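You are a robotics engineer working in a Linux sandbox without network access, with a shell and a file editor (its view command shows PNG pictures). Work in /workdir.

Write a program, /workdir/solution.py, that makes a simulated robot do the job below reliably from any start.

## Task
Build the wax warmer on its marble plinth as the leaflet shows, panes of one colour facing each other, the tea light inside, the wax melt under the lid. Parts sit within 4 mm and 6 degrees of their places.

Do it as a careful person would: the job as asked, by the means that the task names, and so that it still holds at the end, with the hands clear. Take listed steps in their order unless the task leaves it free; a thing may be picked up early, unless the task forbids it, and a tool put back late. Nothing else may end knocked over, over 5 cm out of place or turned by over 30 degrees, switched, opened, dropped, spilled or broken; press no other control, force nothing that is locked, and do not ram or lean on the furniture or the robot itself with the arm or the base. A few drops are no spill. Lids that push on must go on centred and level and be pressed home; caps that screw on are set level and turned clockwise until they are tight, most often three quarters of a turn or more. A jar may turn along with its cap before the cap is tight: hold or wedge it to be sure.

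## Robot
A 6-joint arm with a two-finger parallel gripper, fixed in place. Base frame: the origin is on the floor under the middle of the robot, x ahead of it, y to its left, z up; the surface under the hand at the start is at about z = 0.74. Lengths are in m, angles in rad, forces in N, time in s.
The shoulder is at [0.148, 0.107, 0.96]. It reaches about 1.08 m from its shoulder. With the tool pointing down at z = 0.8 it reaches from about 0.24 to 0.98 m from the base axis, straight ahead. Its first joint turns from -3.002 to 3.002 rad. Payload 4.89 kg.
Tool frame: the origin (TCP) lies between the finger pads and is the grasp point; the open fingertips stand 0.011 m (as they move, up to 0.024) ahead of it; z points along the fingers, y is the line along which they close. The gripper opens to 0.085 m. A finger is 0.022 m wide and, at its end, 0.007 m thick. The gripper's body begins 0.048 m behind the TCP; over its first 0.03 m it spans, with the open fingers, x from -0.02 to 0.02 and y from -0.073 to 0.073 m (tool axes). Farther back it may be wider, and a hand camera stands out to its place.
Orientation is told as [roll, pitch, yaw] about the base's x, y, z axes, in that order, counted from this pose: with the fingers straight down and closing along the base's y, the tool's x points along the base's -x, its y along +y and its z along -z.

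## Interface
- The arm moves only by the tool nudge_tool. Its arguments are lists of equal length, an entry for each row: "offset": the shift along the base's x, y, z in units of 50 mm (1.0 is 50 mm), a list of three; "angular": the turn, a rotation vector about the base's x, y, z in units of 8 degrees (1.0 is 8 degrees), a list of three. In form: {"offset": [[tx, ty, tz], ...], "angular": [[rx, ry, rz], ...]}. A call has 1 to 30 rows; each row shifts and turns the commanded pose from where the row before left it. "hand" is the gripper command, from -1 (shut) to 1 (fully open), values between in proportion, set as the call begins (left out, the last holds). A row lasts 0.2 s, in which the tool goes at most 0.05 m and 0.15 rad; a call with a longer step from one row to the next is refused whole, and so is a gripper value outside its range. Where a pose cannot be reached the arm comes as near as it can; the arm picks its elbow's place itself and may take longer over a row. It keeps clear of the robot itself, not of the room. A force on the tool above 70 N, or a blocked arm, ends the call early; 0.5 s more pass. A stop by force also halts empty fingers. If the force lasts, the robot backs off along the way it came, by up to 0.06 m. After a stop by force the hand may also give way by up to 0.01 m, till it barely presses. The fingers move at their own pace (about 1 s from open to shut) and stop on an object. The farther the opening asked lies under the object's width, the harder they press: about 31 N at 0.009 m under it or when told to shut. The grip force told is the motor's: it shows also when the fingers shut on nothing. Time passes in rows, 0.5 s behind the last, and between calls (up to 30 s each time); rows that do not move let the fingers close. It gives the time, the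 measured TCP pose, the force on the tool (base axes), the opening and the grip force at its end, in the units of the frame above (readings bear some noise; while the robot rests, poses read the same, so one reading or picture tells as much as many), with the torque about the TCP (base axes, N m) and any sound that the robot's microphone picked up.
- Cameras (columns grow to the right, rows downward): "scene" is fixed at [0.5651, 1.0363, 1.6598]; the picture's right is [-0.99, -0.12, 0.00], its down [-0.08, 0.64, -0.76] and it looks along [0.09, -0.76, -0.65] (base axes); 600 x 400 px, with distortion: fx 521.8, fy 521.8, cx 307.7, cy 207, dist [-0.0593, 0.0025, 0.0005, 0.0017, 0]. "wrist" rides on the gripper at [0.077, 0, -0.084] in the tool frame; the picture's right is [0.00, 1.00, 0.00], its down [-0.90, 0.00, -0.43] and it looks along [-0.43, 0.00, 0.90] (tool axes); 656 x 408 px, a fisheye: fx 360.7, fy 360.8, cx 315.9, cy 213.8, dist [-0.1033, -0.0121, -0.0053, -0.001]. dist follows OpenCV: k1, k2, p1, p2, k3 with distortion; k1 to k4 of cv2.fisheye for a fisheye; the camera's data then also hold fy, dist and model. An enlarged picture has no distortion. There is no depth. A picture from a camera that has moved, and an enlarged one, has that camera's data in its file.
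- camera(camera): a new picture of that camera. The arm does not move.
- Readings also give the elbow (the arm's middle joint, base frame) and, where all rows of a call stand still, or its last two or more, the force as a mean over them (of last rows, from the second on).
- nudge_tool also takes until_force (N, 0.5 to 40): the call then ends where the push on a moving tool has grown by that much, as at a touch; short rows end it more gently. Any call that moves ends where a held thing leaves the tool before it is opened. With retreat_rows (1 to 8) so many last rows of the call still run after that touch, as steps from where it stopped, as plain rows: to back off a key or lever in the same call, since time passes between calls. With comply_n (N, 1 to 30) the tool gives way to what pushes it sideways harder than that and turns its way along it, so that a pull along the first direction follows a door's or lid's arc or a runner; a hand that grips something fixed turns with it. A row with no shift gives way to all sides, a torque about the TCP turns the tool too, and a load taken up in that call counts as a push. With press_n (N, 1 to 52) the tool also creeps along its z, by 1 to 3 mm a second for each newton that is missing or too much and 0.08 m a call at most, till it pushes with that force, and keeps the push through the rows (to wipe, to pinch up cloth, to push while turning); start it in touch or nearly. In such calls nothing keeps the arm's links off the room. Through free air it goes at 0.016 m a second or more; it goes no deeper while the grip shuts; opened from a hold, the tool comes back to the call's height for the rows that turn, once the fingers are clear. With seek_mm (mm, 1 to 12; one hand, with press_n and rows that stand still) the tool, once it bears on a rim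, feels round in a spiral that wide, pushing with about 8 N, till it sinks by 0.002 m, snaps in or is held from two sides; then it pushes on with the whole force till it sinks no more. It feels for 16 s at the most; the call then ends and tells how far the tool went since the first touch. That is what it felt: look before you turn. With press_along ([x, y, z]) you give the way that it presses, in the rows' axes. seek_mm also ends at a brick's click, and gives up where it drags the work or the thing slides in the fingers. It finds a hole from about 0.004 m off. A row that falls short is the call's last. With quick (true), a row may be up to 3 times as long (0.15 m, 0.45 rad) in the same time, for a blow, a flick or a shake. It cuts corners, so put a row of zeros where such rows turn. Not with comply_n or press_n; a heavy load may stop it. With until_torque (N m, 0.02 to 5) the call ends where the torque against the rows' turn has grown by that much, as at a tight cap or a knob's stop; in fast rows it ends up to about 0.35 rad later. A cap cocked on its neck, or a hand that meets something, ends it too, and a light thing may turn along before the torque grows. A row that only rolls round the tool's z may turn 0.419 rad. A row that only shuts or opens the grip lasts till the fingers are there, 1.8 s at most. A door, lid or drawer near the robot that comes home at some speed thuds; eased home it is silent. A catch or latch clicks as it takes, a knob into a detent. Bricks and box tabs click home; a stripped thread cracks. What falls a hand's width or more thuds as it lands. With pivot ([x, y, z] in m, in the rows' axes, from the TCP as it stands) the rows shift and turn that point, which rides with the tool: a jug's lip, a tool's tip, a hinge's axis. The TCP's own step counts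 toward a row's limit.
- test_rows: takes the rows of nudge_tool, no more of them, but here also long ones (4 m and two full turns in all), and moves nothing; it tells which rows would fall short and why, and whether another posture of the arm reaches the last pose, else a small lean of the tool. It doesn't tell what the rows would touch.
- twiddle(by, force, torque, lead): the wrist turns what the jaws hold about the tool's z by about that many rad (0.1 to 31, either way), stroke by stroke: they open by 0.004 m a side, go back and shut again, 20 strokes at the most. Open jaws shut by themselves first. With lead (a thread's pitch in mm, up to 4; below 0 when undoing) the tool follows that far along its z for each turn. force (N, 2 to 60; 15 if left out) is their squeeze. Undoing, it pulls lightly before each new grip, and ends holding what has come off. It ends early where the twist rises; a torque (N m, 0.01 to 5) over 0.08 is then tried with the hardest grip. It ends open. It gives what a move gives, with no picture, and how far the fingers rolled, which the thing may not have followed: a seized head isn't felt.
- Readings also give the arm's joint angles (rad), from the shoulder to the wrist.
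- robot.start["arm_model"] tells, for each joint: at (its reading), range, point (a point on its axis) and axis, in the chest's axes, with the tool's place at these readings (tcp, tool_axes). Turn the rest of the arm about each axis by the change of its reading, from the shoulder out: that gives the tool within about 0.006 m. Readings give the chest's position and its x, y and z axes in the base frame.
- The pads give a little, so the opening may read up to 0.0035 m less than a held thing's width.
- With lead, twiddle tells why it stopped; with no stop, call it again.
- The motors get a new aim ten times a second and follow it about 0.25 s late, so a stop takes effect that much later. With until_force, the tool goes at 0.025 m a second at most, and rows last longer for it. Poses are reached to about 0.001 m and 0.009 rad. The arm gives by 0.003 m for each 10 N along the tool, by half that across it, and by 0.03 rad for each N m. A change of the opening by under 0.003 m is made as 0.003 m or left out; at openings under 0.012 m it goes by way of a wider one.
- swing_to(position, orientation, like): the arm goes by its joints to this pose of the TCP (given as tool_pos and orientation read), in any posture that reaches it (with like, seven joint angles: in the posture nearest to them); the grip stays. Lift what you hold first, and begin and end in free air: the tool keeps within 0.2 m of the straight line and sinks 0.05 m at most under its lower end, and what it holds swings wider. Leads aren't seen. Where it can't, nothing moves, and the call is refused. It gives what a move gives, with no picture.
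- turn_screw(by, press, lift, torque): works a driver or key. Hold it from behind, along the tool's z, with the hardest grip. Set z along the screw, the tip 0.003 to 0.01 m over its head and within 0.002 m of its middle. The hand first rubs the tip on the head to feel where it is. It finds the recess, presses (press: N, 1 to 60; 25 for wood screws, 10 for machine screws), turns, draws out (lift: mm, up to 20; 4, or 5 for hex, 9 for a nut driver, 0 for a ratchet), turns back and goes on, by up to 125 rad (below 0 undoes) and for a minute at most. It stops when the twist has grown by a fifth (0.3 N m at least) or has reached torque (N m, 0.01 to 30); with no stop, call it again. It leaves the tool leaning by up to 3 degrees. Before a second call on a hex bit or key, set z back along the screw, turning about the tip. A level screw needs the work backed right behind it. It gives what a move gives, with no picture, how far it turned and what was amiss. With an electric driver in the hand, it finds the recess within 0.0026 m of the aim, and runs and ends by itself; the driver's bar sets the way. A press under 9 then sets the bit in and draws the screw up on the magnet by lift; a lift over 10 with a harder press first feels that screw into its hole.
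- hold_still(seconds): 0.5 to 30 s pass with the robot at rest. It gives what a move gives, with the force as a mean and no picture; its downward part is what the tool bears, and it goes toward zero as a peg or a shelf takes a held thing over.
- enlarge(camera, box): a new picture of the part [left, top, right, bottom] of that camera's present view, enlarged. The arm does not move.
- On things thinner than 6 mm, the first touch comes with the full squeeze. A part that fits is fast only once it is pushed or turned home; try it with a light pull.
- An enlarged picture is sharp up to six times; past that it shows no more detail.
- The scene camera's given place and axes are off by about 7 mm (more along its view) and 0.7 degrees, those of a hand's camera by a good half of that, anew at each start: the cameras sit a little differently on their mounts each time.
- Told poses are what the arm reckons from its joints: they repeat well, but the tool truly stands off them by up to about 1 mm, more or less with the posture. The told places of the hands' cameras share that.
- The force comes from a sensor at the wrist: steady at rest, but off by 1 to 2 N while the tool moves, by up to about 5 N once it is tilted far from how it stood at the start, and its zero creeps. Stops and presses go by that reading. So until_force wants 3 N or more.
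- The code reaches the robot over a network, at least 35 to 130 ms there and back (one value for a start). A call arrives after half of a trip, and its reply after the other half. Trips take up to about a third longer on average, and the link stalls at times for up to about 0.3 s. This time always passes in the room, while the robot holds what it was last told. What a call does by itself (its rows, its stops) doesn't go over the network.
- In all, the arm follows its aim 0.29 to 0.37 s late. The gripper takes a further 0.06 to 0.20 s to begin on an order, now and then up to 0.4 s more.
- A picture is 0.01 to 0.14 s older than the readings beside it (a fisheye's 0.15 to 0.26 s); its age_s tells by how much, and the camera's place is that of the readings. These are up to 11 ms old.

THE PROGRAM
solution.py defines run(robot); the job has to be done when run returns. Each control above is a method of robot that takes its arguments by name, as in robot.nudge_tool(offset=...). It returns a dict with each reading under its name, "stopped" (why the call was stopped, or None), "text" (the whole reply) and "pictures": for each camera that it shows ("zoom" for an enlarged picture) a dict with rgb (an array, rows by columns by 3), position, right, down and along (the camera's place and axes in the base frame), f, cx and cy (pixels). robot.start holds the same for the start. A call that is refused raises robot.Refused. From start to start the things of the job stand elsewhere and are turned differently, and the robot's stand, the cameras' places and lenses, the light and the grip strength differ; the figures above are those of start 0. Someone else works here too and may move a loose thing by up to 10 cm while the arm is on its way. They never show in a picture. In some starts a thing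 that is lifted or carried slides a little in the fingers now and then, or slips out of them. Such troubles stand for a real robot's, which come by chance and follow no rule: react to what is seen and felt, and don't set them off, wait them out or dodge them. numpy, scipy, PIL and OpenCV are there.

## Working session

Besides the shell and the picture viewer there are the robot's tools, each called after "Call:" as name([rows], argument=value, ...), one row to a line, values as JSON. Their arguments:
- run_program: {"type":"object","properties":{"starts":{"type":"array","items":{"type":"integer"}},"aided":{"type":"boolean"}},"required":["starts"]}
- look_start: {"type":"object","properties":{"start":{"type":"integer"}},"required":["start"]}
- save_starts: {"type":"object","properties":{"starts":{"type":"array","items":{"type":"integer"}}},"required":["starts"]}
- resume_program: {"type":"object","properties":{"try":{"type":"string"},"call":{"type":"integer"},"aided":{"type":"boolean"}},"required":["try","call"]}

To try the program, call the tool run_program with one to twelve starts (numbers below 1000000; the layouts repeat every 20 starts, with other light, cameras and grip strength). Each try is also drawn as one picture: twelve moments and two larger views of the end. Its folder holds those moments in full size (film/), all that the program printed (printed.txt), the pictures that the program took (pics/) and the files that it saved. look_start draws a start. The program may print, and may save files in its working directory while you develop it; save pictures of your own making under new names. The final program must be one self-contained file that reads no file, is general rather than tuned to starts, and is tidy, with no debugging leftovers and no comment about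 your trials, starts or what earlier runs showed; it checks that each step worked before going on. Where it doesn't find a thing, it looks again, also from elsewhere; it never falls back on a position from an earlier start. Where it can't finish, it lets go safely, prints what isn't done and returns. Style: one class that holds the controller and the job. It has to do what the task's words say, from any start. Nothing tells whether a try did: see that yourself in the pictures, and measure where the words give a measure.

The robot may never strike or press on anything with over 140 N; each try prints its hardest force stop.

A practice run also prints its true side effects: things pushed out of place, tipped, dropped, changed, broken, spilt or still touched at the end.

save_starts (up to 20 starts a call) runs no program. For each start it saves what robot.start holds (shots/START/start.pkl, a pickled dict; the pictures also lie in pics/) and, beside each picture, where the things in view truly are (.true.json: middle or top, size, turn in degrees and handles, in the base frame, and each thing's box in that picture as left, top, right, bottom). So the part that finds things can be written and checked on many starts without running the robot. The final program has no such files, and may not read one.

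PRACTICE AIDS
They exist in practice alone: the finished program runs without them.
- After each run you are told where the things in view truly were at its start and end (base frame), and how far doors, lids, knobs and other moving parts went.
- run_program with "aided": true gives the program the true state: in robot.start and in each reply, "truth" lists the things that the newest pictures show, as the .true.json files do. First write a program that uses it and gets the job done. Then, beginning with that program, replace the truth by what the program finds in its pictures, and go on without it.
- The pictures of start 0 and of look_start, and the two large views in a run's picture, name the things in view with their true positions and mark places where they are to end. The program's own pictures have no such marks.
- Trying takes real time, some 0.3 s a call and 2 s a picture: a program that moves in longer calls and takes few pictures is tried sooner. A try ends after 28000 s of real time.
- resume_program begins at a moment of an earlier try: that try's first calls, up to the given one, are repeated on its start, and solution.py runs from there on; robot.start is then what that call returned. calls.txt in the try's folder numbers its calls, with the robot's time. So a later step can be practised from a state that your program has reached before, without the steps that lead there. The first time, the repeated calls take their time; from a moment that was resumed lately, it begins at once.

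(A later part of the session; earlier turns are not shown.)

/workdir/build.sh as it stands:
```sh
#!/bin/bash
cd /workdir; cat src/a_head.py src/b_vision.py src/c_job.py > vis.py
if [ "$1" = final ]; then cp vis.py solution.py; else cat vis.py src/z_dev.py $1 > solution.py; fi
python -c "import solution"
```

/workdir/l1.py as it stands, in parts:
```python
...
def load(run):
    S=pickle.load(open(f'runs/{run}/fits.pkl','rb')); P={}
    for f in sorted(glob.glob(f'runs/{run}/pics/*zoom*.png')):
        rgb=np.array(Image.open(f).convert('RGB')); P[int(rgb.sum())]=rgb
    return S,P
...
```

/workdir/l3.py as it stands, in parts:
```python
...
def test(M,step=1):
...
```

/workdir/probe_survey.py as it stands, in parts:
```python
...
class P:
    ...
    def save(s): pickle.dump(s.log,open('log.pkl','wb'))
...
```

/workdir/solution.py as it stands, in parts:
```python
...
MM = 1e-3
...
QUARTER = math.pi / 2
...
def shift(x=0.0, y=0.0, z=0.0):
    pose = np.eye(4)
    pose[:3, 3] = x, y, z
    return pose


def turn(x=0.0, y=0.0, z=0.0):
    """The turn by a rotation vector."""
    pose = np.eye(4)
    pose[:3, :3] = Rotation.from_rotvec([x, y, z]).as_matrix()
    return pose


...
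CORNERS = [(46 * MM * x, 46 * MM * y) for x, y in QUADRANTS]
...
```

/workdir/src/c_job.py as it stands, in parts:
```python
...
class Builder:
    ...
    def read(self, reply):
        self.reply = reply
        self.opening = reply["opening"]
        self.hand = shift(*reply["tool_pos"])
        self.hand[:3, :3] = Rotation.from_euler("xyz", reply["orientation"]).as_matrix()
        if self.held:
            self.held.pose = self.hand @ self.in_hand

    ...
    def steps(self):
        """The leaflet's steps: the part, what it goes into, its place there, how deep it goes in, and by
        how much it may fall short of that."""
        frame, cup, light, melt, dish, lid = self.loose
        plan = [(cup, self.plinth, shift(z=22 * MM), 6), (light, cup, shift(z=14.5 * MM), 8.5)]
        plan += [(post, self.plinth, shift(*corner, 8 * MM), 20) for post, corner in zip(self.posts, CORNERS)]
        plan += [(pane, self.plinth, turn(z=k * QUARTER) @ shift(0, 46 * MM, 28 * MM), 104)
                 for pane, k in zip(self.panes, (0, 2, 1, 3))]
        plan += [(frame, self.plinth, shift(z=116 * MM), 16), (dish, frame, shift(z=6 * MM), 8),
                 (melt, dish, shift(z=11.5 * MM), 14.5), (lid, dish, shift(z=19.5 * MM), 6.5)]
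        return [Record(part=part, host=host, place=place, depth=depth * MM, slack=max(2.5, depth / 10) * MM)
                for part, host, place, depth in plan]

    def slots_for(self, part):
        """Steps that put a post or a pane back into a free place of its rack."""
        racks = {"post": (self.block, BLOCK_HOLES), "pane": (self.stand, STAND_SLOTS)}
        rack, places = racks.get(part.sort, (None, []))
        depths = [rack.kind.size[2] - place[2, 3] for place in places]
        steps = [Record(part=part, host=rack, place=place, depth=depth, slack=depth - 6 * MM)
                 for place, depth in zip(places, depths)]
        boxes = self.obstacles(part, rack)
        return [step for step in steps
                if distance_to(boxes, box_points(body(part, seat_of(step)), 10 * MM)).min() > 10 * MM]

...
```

```bash
cd /workdir && python - <<'E'
p='src/c_job.py'; s=open(p).read()
old=s[s.index("        plan = [(cup, self.plinth"):s.index("    def slots_for")]
new='''        plan = [(cup, self.plinth, shift(z=22 * MM), 6, 2.5), (light, cup, shift(z=14.5 * MM), 8.5, 2.5)]
        plan += [(post, self.plinth, shift(*corner, 8 * MM), 20, 4) for post, corner in zip(self.posts, CORNERS)]
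        plan += [(pane, self.plinth, turn(z=k * QUARTER) @ shift(0, 46 * MM, 28 * MM), 104, 10)
                 for pane, k in zip(self.panes, (0, 2, 1, 3))]
        plan += [(frame, self.plinth, shift(z=116 * MM), 16, 2.5), (dish, frame, shift(z=6 * MM), 8, 2.5),
                 (melt, dish, shift(z=11.5 * MM), 14.5, 2.5), (lid, dish, shift(z=19.5 * MM), 6.5, 2.5)]
        return [Record(part=part, host=host, place=place, depth=depth * MM, slack=slack * MM)
                for part, host, place, depth, slack in plan]

'''
s=s.replace(old,new); open(p,'w').write(s)
E
./build.sh final; awk 'length>120' solution.py; cp -r src old/src_035; md5sum solution.py; tail -22 solution.py
```

```text
96d0fa3cd22122d9a218ef098aa5b7ec  solution.py
            self.feel(shift(z=TABLE - self.aim[2, 3]) @ self.aim, 5, stride=4 * MM)
            self.let_go(self.held)
        self.glide(within_reach(shift(z=0.08) @ self.aim), within_reach(shift(z=0.08) @ self.aim, 0.12))

    def work(self):
        try:
            self.get_bearings()
            for step in self.steps():
                self.install(step)
                step.part.fitted = True
        except (RuntimeError, self.robot.Refused) as trouble:
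            missing = [step.part.name for step in self.steps() if not step.part.fitted]
            print(f"Stopped: {trouble}. Not built in: {', '.join(missing)}.")
        for _ in range(3):
            try:
                return self.withdraw()
            except (RuntimeError, self.robot.Refused) as trouble:
                print(f"While taking the hand away: {trouble}.")


def run(robot):
    Builder(robot).work()
```

Call:
run_program(starts=[127,128,129,130,131,132,133,134,135,136])

```text
start 127: the program ran to its end; ended at 614 s after 298 calls; force stops 0; side effects: none; picture: runs/035_start127/film.png
truly, at the start (base frame, m): marble plinth middle [0.626, 0.003, 0.754], turned 178.0 degrees; grooved post middle [0.648, 0.174, 0.81], turned -73.0 degrees; grooved post middle [0.662, 0.128, 0.81], turned -73.0 degrees; grooved post middle [0.694, 0.188, 0.81], turned -73.0 degrees; grooved post middle [0.708, 0.142, 0.81], turned -73.0 degrees; orange pane middle [0.625, -0.129, 0.792], turned -7.0 degrees; green pane middle [0.621, -0.168, 0.792], turned -7.0 degrees; orange pane middle [0.616, -0.208, 0.792], turned -7.0 degrees; green pane middle [0.612, -0.248, 0.792], turned -7.0 degrees; top frame middle [0.693, 0.337, 0.747], turned -19.0 degrees; candle cup middle [0.442, -0.095, 0.751], turned 45.0 degrees; cream tea light middle [0.801, -0.396, 0.747], turned 130.0 degrees; melting dish middle [0.783, -0.144, 0.753], turned -141.0 degrees; wax melt middle [0.826, -0.294, 0.749], turned 103.0 degrees; pierced lid middle [0.413, 0.287, 0.759], turned -140.0 degrees; pane stand middle [0.619, -0.188, 0.753], turned -7.0 degrees
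truly, at the end (base frame, m): marble plinth middle [0.626, 0.003, 0.754], turned 178.0 degrees; grooved post middle [0.581, 0.05, 0.81], turned -2.0 degrees; grooved post middle [0.578, -0.042, 0.81], turned -92.0 degrees; grooved post middle [0.673, 0.048, 0.81], turned -92.0 degrees; grooved post middle [0.67, -0.045, 0.81], turned -92.0 degrees; orange pane middle [0.627, 0.049, 0.812], turned -2.0 degrees; orange pane middle [0.624, -0.043, 0.812], turned -2.0 degrees; green pane middle [0.58, 0.004, 0.812], turned 88.0 degrees; top frame middle [0.625, 0.002, 0.863], turned -2.0 degrees; melting dish middle [0.625, 0.002, 0.875], turned -143.0 degrees; pierced lid middle [0.624, 0.002, 0.9], turned -142.0 degrees; pane stand middle [0.619, -0.188, 0.753], turned -7.0 degrees; post block middle [0.678, 0.158, 0.755], turned -73.0 degrees

start 128: the program ran to its end; ended at 586 s after 287 calls; force stops 0; side effects: none; picture: runs/035_start128/film.png
truly, at the start (base frame, m): marble plinth middle [0.709, -0.152, 0.754], turned 85.0 degrees; grooved post middle [0.617, 0.017, 0.81], turned -75.0 degrees; grooved post middle [0.629, -0.03, 0.81], turned -75.0 degrees; grooved post middle [0.663, 0.029, 0.81], turned -75.0 degrees; grooved post middle [0.675, -0.018, 0.81], turned -75.0 degrees; orange pane middle [0.715, -0.271, 0.792], turned -1.0 degrees; green pane middle [0.714, -0.311, 0.792], turned -1.0 degrees; orange pane middle [0.713, -0.351, 0.792], turned -1.0 degrees; green pane middle [0.712, -0.391, 0.792], turned -1.0 degrees; top frame middle [0.738, 0.18, 0.747], turned -81.0 degrees; candle cup middle [0.579, -0.232, 0.751], turned 132.0 degrees; cream tea light middle [0.757, -0.597, 0.747], turned -108.0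 degrees; melting dish middle [0.566, -0.38, 0.753], turned -62.0 degrees; wax melt middle [0.865, -0.493, 0.749], turned 79.0 degrees; pierced lid middle [0.824, 0.022, 0.759], turned 112.0 degrees; post block middle [0.646, 0.0, 0.755], turned -75.0 degrees
truly, at the end (base frame, m): marble plinth middle [0.709, -0.152, 0.754], turned 85.0 degrees; grooved post middle [0.668, -0.102, 0.81], turned -5.0 degrees; grooved post middle [0.659, -0.193, 0.81], turned -96.0 degrees; grooved post middle [0.759, -0.111, 0.81], turned -95.0 degrees; grooved post middle [0.75, -0.202, 0.81], turned -95.0 degrees; orange pane middle [0.704, -0.198, 0.812], turned -6.0 degrees; green pane middle [0.664, -0.148, 0.812], turned 84.0 degrees; top frame middle [0.709, -0.152, 0.863], turned -96.0 degrees; melting dish middle [0.709, -0.152, 0.875], turned -68.0 degrees; pierced lid middle [0.709, -0.152, 0.9], turned 106.0 degrees; post block middle [0.646, 0.0, 0.755], turned -75.0 degrees; pane stand middle [0.713, -0.33, 0.753], turned -1.0 degrees

start 129: the program ran to its end; ended at 588 s after 289 calls; force stops 0; side effects: none; picture: runs/035_start129/film.png
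truly, at the start (base frame, m): marble plinth middle [0.641, -0.099, 0.754], turned 173.0 degrees; grooved post middle [0.596, 0.079, 0.81], turned -90.0 degrees; grooved post middle [0.596, 0.031, 0.81], turned -90.0 degrees; grooved post middle [0.644, 0.079, 0.81], turned -90.0 degrees; grooved post middle [0.644, 0.031, 0.81], turned -90.0 degrees; orange pane middle [0.677, -0.239, 0.792], turned 17.0 degrees; green pane middle [0.689, -0.277, 0.792], turned 17.0 degrees; orange pane middle [0.701, -0.315, 0.792], turned 17.0 degrees; green pane middle [0.713, -0.353, 0.792], turned 17.0 degrees; top frame middle [0.777, 0.138, 0.747], turned -11.0 degrees; candle cup middle [0.513, -0.342, 0.751], turned -135.0 degrees; cream tea light middle [0.619, -0.607, 0.747], turned -105.0 degrees; melting dish middle [0.703, -0.492, 0.753], turned 21.0 degrees; wax melt middle [0.562, -0.442, 0.749], turned -131.0 degrees; pierced lid middle [0.542, 0.158, 0.759], turned -176.0 degrees; post block middle [0.62, 0.055, 0.755], turned -90.0 degrees
truly, at the end (base frame, m): marble plinth middle [0.641, -0.099, 0.754], turned 173.0 degrees; grooved post middle [0.6, -0.048, 0.81], turned 173.0 degrees; grooved post middle [0.589, -0.139, 0.81], turned -96.0 degrees; grooved post middle [0.691, -0.059, 0.81], turned -98.0 degrees; grooved post middle [0.681, -0.15, 0.81], turned -96.0 degrees; green pane middle [0.594, -0.094, 0.812], turned 83.0 degrees; orange pane middle [0.634, -0.145, 0.812], turned -7.0 degrees; top frame middle [0.64, -0.099, 0.863], turned -7.0 degrees; melting dish middle [0.64, -0.098, 0.875], turned 14.0 degrees; pierced lid middle [0.64, -0.099, 0.9], turned 177.0 degrees; post block middle [0.62, 0.055, 0.755], turned -90.0 degrees; pane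 stand middle [0.695, -0.296, 0.753], turned 17.0 degrees

start 130: the program ran to its end; ended at 646 s after 308 calls; force stops 0; side effects: none; picture: runs/035_start130/film.png
truly, at the start (base frame, m): marble plinth middle [0.601, -0.096, 0.754], turned 71.0 degrees; grooved post middle [0.536, 0.082, 0.81], turned -96.0 degrees; grooved post middle [0.53, 0.035, 0.81], turned -96.0 degrees; grooved post middle [0.583, 0.077, 0.81], turned -96.0 degrees; grooved post middle [0.578, 0.029, 0.81], turned -96.0 degrees; orange pane middle [0.586, -0.231, 0.792], turned -4.0 degrees; green pane middle [0.583, -0.271, 0.792], turned -4.0 degrees; orange pane middle [0.581, -0.311, 0.792], turned -4.0 degrees; green pane middle [0.578, -0.351, 0.792], turned -4.0 degrees; top frame middle [0.551, 0.244, 0.747], turned 104.0 degrees; candle cup middle [0.72, -0.526, 0.751], turned -5.0 degrees; cream tea light middle [0.79, -0.212, 0.747], turned -48.0 degrees; melting dish middle [0.776, -0.1, 0.753], turned -45.0 degrees; wax melt middle [0.563, -0.423, 0.749], turned 165.0 degrees; pierced lid middle [0.682, 0.456, 0.759], turned -8.0 degrees; pane stand middle [0.582, -0.291, 0.753], turned -4.0 degrees
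truly, at the end (base frame, m): marble plinth middle [0.601, -0.096, 0.754], turned 71.0 degrees; grooved post middle [0.573, -0.038, 0.81], turned 162.0 degrees; grooved post middle [0.543, -0.125, 0.81], turned -109.0 degrees; grooved post middle [0.66, -0.068, 0.81], turned -109.0 degrees; grooved post middle [0.63, -0.155, 0.81], turned -108.0 degrees; orange pane middle [0.616, -0.053, 0.812], turned -19.0 degrees; orange pane middle [0.586, -0.141, 0.812], turned -19.0 degrees; green pane middle [0.558, -0.082, 0.812], turned 70.0 degrees; top frame middle [0.602, -0.098, 0.863], turned 71.0 degrees; melting dish middle [0.602, -0.097, 0.875], turned -78.0 degrees; pierced lid middle [0.602, -0.098, 0.9], turned -12.0 degrees; post block middle [0.557, 0.056, 0.755], turned -96.0 degrees; pane stand middle [0.582, -0.291, 0.753], turned -4.0 degrees
Trying again: the candle cup is not where it was.

start 131: the program ran to its end; ended at 598 s after 294 calls; force stops 0; side effects: none; picture: runs/035_start131/film.png
truly, at the start (base frame, m): marble plinth middle [0.83, -0.24, 0.754], turned -115.0 degrees; grooved post middle [0.632, 0.014, 0.81], turned -84.0 degrees; grooved post middle [0.637, -0.034, 0.81], turned -84.0 degrees; grooved post middle [0.68, 0.019, 0.81], turned -84.0 degrees; grooved post middle [0.685, -0.028, 0.81], turned -84.0 degrees; orange pane middle [0.582, -0.211, 0.792], turned -32.0 degrees; green pane middle [0.56, -0.245, 0.792], turned -32.0 degrees; orange pane middle [0.539, -0.279, 0.792], turned -32.0 degrees; green pane middle [0.518, -0.313, 0.792], turned -32.0 degrees; top frame middle [0.715, 0.168, 0.747], turned 4.0 degrees; candle cup middle [0.819, -0.479, 0.751], turned 71.0 degrees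; cream tea light middle [0.616, -0.447, 0.747], turned -91.0 degrees; melting dish middle [0.621, -0.567, 0.753], turned -122.0 degrees; wax melt middle [0.854, -0.568, 0.749], turned 8.0 degrees; pierced lid middle [0.479, 0.207, 0.759], turned 15.0 degrees; post block middle [0.659, -0.007, 0.755], turned -84.0 degrees
truly, at the end (base frame, m): marble plinth middle [0.83, -0.24, 0.754], turned -115.0 degrees; grooved post middle [0.808, -0.18, 0.81], turned -24.0 degrees; grooved post middle [0.77, -0.263, 0.81], turned -114.0 degrees; grooved post middle [0.891, -0.218, 0.81], turned -115.0 degrees; grooved post middle [0.853, -0.301, 0.81], turned -114.0 degrees; orange pane middle [0.811, -0.282, 0.812], turned -25.0 degrees; top frame middle [0.832, -0.24, 0.863], turned -24.0 degrees; melting dish middle [0.831, -0.24, 0.875], turned -133.0 degrees; pierced lid middle [0.831, -0.24, 0.9], turned 21.0 degrees; pane stand middle [0.55, -0.262, 0.753], turned -32.0 degrees; post block middle [0.659, -0.007, 0.755], turned -84.0 degrees

start 132: the program ran to its end; ended at 593 s after 295 calls; force stops 0; side effects: none; picture: runs/035_start132/film.png
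truly, at the start (base frame, m): marble plinth middle [0.84, 0.028, 0.754], turned 81.0 degrees; grooved post middle [0.589, 0.083, 0.81], turned -97.0 degrees; grooved post middle [0.583, 0.036, 0.81], turned -97.0 degrees; grooved post middle [0.636, 0.078, 0.81], turned -97.0 degrees; grooved post middle [0.631, 0.03, 0.81], turned -97.0 degrees; orange pane middle [0.607, -0.107, 0.792], turned 19.0 degrees; green pane middle [0.62, -0.145, 0.792], turned 19.0 degrees; orange pane middle [0.633, -0.183, 0.792], turned 19.0 degrees; green pane middle [0.646, -0.22, 0.792], turned 19.0 degrees; top frame middle [0.675, 0.245, 0.747], turned 6.0 degrees; candle cup middle [0.738, -0.435, 0.751], turned -48.0 degrees; cream tea light middle [0.446, -0.256, 0.747], turned -67.0 degrees; melting dish middle [0.804, -0.591, 0.753], turned 173.0 degrees; wax melt middle [0.751, -0.201, 0.749], turned 160.0 degrees; pierced lid middle [0.803, 0.35, 0.759], turned 28.0 degrees
truly, at the end (base frame, m): marble plinth middle [0.84, 0.028, 0.754], turned 81.0 degrees; grooved post middle [0.802, 0.08, 0.81], turned 171.0 degrees; grooved post middle [0.787, -0.01, 0.81], turned -99.0 degrees; grooved post middle [0.893, 0.065, 0.81], turned -99.0 degrees; grooved post middle [0.878, -0.025, 0.81], turned -98.0 degrees; orange pane middle [0.847, 0.073, 0.812], turned -9.0 degrees; orange pane middle [0.832, -0.018, 0.812], turned -9.0 degrees; green pane middle [0.795, 0.035, 0.812], turned 80.0 degrees; top frame middle [0.841, 0.028, 0.863], turned -9.0 degrees; melting dish middle [0.84, 0.027, 0.875], turned -166.0 degrees; pierced lid middle [0.841, 0.027, 0.9], turned 35.0 degrees; post block middle [0.61, 0.057, 0.755], turned -97.0 degrees; pane stand middle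 [0.626, -0.164, 0.753], turned 19.0 degrees; leaflet middle [1.071, -0.064, 0.873], turned -96.0 degrees

start 133: the program ran to its end; ended at 588 s after 292 calls; force stops 0; side effects: none; picture: runs/035_start133/film.png
truly, at the start (base frame, m): marble plinth middle [0.745, -0.106, 0.754], turned 91.0 degrees; grooved post middle [0.535, -0.01, 0.81], turned -83.0 degrees; grooved post middle [0.541, -0.058, 0.81], turned -83.0 degrees; grooved post middle [0.583, -0.004, 0.81], turned -83.0 degrees; grooved post middle [0.588, -0.052, 0.81], turned -83.0 degrees; orange pane middle [0.614, -0.238, 0.792], turned 14.0 degrees; green pane middle [0.624, -0.276, 0.792], turned 14.0 degrees; orange pane middle [0.633, -0.315, 0.792], turned 14.0 degrees; green pane middle [0.643, -0.354, 0.792], turned 14.0 degrees; top frame middle [0.691, 0.184, 0.747], turned -41.0 degrees; candle cup middle [0.748, -0.252, 0.751], turned 137.0 degrees; cream tea light middle [0.594, -0.146, 0.747], turned 8.0 degrees; melting dish middle [0.423, -0.435, 0.753], turned -18.0 degrees; wax melt middle [0.851, -0.448, 0.749], turned -26.0 degrees; pierced lid middle [0.453, 0.325, 0.759], turned 25.0 degrees; pane stand middle [0.629, -0.296, 0.753], turned 14.0 degrees
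truly, at the end (base frame, m): marble plinth middle [0.745, -0.106, 0.754], turned 91.0 degrees; grooved post middle [0.698, -0.061, 0.81], turned 1.0 degrees; grooved post middle [0.7, -0.153, 0.81], turned -88.0 degrees; grooved post middle [0.791, -0.06, 0.81], turned -89.0 degrees; grooved post middle [0.792, -0.151, 0.81], turned -89.0 degrees; orange pane middle [0.744, -0.06, 0.812], turned 0.0 degrees; orange pane middle [0.745, -0.152, 0.812], turned 1.0 degrees; green pane middle [0.698, -0.106, 0.812], turned -89.0 degrees; top frame middle [0.745, -0.107, 0.863], turned 1.0 degrees; melting dish middle [0.745, -0.107, 0.875], turned -17.0 degrees; pierced lid middle [0.745, -0.107, 0.9], turned 25.0 degrees; post block middle [0.562, -0.031, 0.755], turned -83.0 degrees; pane stand middle [0.629, -0.296, 0.753], turned 14.0 degrees

start 134: the program ran to its end; ended at 613 s after 286 calls; force stops 0; side effects: none; picture: runs/035_start134/film.png
truly, at the start (base frame, m): marble plinth middle [0.832, -0.124, 0.754], turned 13.0 degrees; grooved post middle [0.662, 0.133, 0.81], turned -60.0 degrees; grooved post middle [0.686, 0.092, 0.81], turned -60.0 degrees; grooved post middle [0.703, 0.157, 0.81], turned -60.0 degrees; grooved post middle [0.728, 0.116, 0.81], turned -60.0 degrees; orange pane middle [0.679, -0.183, 0.792], turned -8.0 degrees; green pane middle [0.673, -0.223, 0.792], turned -8.0 degrees; orange pane middle [0.668, -0.263, 0.792], turned -8.0 degrees; green pane middle [0.662, -0.302, 0.792], turned -8.0 degrees; top frame middle [0.62, -0.053, 0.747], turned 155.0 degrees; candle cup middle [0.446, -0.339, 0.751], turned -163.0 degrees; cream tea light middle [0.835, -0.45, 0.747], turned 132.0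 degrees; melting dish middle [0.714, -0.4, 0.753], turned 116.0 degrees; wax melt middle [0.831, -0.293, 0.749], turned -16.0 degrees; pierced lid middle [0.661, 0.319, 0.759], turned 141.0 degrees; pane stand middle [0.671, -0.243, 0.753], turned -8.0 degrees
truly, at the end (base frame, m): marble plinth middle [0.832, -0.124, 0.754], turned 13.0 degrees; grooved post middle [0.777, -0.089, 0.81], turned 12.0 degrees; grooved post middle [0.797, -0.179, 0.81], turned -77.0 degrees; grooved post middle [0.867, -0.069, 0.81], turned -79.0 degrees; grooved post middle [0.887, -0.159, 0.81], turned -76.0 degrees; orange pane middle [0.822, -0.079, 0.812], turned 12.0 degrees; orange pane middle [0.841, -0.17, 0.812], turned 12.0 degrees; green pane middle [0.786, -0.134, 0.812], turned -78.0 degrees; top frame middle [0.832, -0.125, 0.863], turned -167.0 degrees; melting dish middle [0.832, -0.124, 0.875], turned 114.0 degrees; pierced lid middle [0.831, -0.124, 0.9], turned 138.0 degrees; pane stand middle [0.671, -0.243, 0.753], turned -8.0 degrees; post block middle [0.695, 0.124, 0.755], turned -60.0 degrees; leaflet middle [1.05, -0.089, 0.873], turned -94.0 degrees

start 135: the program ran to its end; ended at 599 s after 285 calls; force stops 0; side effects: none; picture: runs/035_start135/film.png
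truly, at the start (base frame, m): marble plinth middle [0.68, -0.059, 0.754], turned -163.0 degrees; grooved post middle [0.803, 0.012, 0.81], turned -87.0 degrees; grooved post middle [0.805, -0.036, 0.81], turned -87.0 degrees; grooved post middle [0.851, 0.014, 0.81], turned -87.0 degrees; grooved post middle [0.853, -0.034, 0.81], turned -87.0 degrees; orange pane middle [0.714, -0.215, 0.792], turned -1.0 degrees; green pane middle [0.713, -0.255, 0.792], turned -1.0 degrees; orange pane middle [0.712, -0.295, 0.792], turned -1.0 degrees; green pane middle [0.711, -0.335, 0.792], turned -1.0 degrees; top frame middle [0.622, 0.304, 0.747], turned 13.0 degrees; candle cup middle [0.911, -0.422, 0.751], turned -32.0 degrees; cream tea light middle [0.488, -0.214, 0.747], turned -33.0 degrees; melting dish middle [0.59, -0.502, 0.753], turned -68.0 degrees; wax melt middle [0.816, -0.183, 0.749], turned -66.0 degrees; pierced lid middle [0.849, 0.481, 0.759], turned 42.0 degrees
truly, at the end (base frame, m): marble plinth middle [0.68, -0.059, 0.754], turned -163.0 degrees; grooved post middle [0.623, -0.028, 0.81], turned 18.0 degrees; grooved post middle [0.65, -0.116, 0.81], turned -74.0 degrees; grooved post middle [0.711, -0.001, 0.81], turned -73.0 degrees; grooved post middle [0.737, -0.089, 0.81], turned -72.0 degrees; orange pane middle [0.694, -0.103, 0.812], turned 17.0 degrees; green pane middle [0.637, -0.072, 0.812], turned -73.0 degrees; top frame middle [0.68, -0.059, 0.863], turned 17.0 degrees; melting dish middle [0.681, -0.059, 0.875], turned -66.0 degrees; pierced lid middle [0.681, -0.059, 0.9], turned 44.0 degrees; pane stand middle [0.712, -0.275, 0.753], turned -1.0 degrees; post block middle [0.828, -0.011, 0.755], turned -87.0 degrees

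start 136: the program ran to its end; ended at 639 s after 310 calls; force stops 0; side effects: none; picture: runs/035_start136/film.png
truly, at the start (base frame, m): marble plinth middle [0.801, -0.15, 0.754], turned -141.0 degrees; grooved post middle [0.567, -0.065, 0.81], turned -64.0 degrees; grooved post middle [0.588, -0.108, 0.81], turned -64.0 degrees; grooved post middle [0.611, -0.044, 0.81], turned -64.0 degrees; grooved post middle [0.631, -0.087, 0.81], turned -64.0 degrees; orange pane middle [0.703, -0.31, 0.792], turned -14.0 degrees; green pane middle [0.693, -0.348, 0.792], turned -14.0 degrees; orange pane middle [0.683, -0.387, 0.792], turned -14.0 degrees; green pane middle [0.673, -0.426, 0.792], turned -14.0 degrees; top frame middle [0.647, 0.165, 0.747], turned 82.0 degrees; candle cup middle [0.832, -0.383, 0.751], turned -35.0 degrees; cream tea light middle [0.483, -0.487, 0.747], turned -72.0 degrees; melting dish middle [0.712, -0.576, 0.753], turned 177.0 degrees; wax melt middle [0.519, -0.255, 0.749], turned -125.0 degrees; pierced lid middle [0.559, 0.356, 0.759], turned 131.0 degrees; pane stand middle [0.688, -0.368, 0.753], turned -14.0 degrees
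truly, at the end (base frame, m): marble plinth middle [0.801, -0.15, 0.754], turned -141.0 degrees; grooved post middle [0.736, -0.143, 0.81], turned 39.0 degrees; grooved post middle [0.793, -0.215, 0.81], turned -51.0 degrees; grooved post middle [0.808, -0.086, 0.81], turned -52.0 degrees; grooved post middle [0.866, -0.157, 0.81], turned -52.0 degrees; orange pane middle [0.771, -0.114, 0.812], turned 38.0 degrees; green pane middle [0.764, -0.179, 0.812], turned -51.0 degrees; top frame middle [0.801, -0.151, 0.863], turned 128.0 degrees; melting dish middle [0.802, -0.151, 0.875], turned -160.0 degrees; pierced lid middle [0.802, -0.151, 0.9], turned 124.0 degrees; post block middle [0.599, -0.076, 0.755], turned -64.0 degrees; pane stand middle [0.688, -0.367, 0.753], turned -14.0 degrees; leaflet middle [1.016, -0.234, 0.873], turned -90.0 degrees
Trying again: the top frame is not where it was.
```

```bash
cd /workdir && ls runs/035_start127 runs/035_start127/film; ls runs/035_start127/pics | tail -30; tail -12 runs/035_start127/calls.txt | cut -c1-150; cat mont.py
```

```text
runs/035_start127:
calls.txt
film
film.png
pics
printed.txt
solution.py

runs/035_start127/film:
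00_0s.png
01_24s.png
02_65s.png
03_92s.png
04_118s.png
05_153s.png
06_202s.png
07_256s.png
08_320s.png
09_399s.png
10_502s.png
11_614s.png
272_zoom.json
272_zoom.png
279_zoom.json
279_zoom.png
283_zoom.json
283_zoom.png
289_zoom.json
289_zoom.png
296_zoom.json
296_zoom.png
300_zoom.json
300_zoom.png
308_zoom.json
308_zoom.png
316_zoom.json
316_zoom.png
319_zoom.json
319_zoom.png
325_zoom.json
325_zoom.png
333_zoom.json
333_zoom.png
335_zoom.json
335_zoom.png
337_zoom.json
337_zoom.png
339_zoom.json
339_zoom.png
341_zoom.json
341_zoom.png
287 594.2 s nudge_tool
288 596.5 s nudge_tool
289 596.6 s enlarge
290 600.2 s nudge_tool
291 600.3 s enlarge
292 603.5 s nudge_tool
293 603.6 s enlarge
294 605.6 s nudge_tool
295 605.7 s enlarge
296 608.9 s nudge_tool
297 609.0 s enlarge
298 613.5 s nudge_tool
import sys
from PIL import Image
def mont(files,out,cols,rot=0,size=None):
    ims=[Image.open(f).convert('RGB') if isinstance(f,str) else f for f in files]
    if rot: ims=[i.rotate(rot) for i in ims]
    if size: ims=[i.resize((size,int(i.height*size/i.width)),Image.LANCZOS) for i in ims]
    w=max(i.width for i in ims);h=max(i.height for i in ims)
    W=Image.new('RGB',(w*cols,h*((len(ims)+cols-1)//cols)))
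    for k,i in enumerate(ims): W.paste(i,((k%cols)*w,(k//cols)*h))
    W.save(out)
if __name__=='__main__':
    mont(sys.argv[3:],sys.argv[1],int(sys.argv[2]))
```

View /workdir/runs/035_start131/film.png

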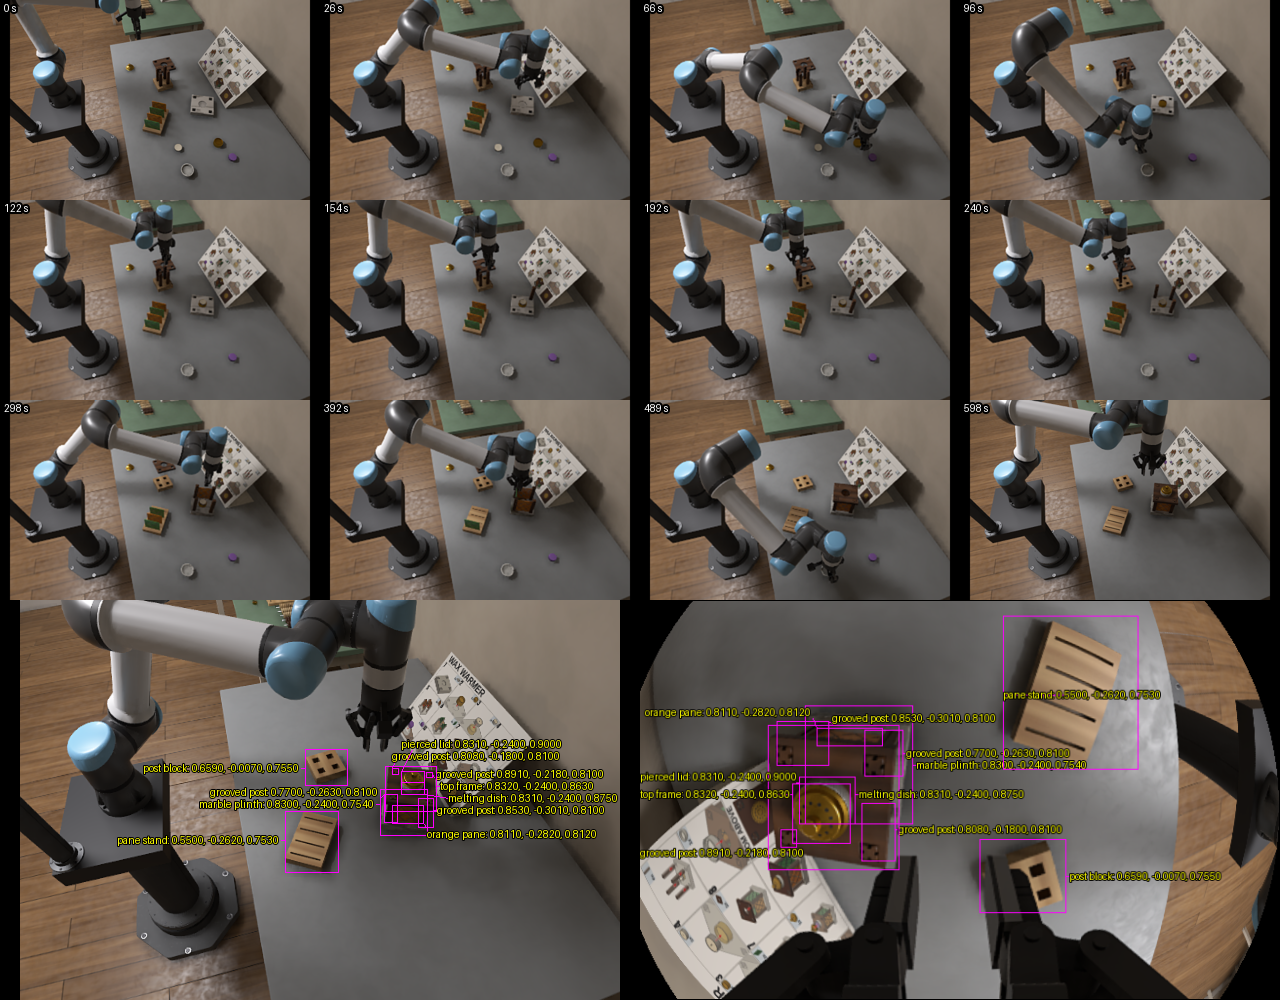

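```bash
cd /workdir && cat > chk.py <<'E'
import sys,glob,json,numpy as np
from PIL import Image,ImageDraw
out=sys.argv[1]; dirs=sys.argv[2:]; S=215
W=Image.new('RGB',(S*6,S*((len(dirs)+1)//2)))
for k,d in enumerate(dirs):
    fs=sorted(glob.glob(d+'/pics/*_zoom.png'),key=lambda f:int(f.split('/')[-1].split('_')[0]))
    def share(f,test):
        a=np.asarray(Image.open(f).convert('RGB').resize((80,80))).astype(float)+2
        return test(np.log(a[...,0]/a[...,1]),np.log(a[...,1]/a[...,2])).mean()
    pos=[np.array(json.load(open(f[:-3]+'json'))['position']) for f in fs]
    c=pos[0][:2]+[.077,0]
    top=[i for i in range(6,len(fs)-10) if abs(pos[i][2]-1.064)<.006 and np.linalg.norm(pos[i][:2]-c)<.13 and share(fs[i],lambda r,g:(r<-.2)&(g>.3))>.003]
    melt=[i for i in range(len(fs)-14,len(fs)) if share(fs[i],lambda r,g:(r>.15)&(g<-.25))>.08]
    for j,i in enumerate((top[-1] if top else -17,melt[-1] if melt else -8,-3)):
        im=Image.open(fs[i]).convert('RGB').resize((S,S),Image.LANCZOS); ImageDraw.Draw(im).text((3,3),d[-3:],fill='yellow')
        W.paste(im,(((k%2)*3+j)*S,(k//2)*S))
W.save(out)
E
python chk.py v35.png runs/035_start*
```

```text
(no output)
```

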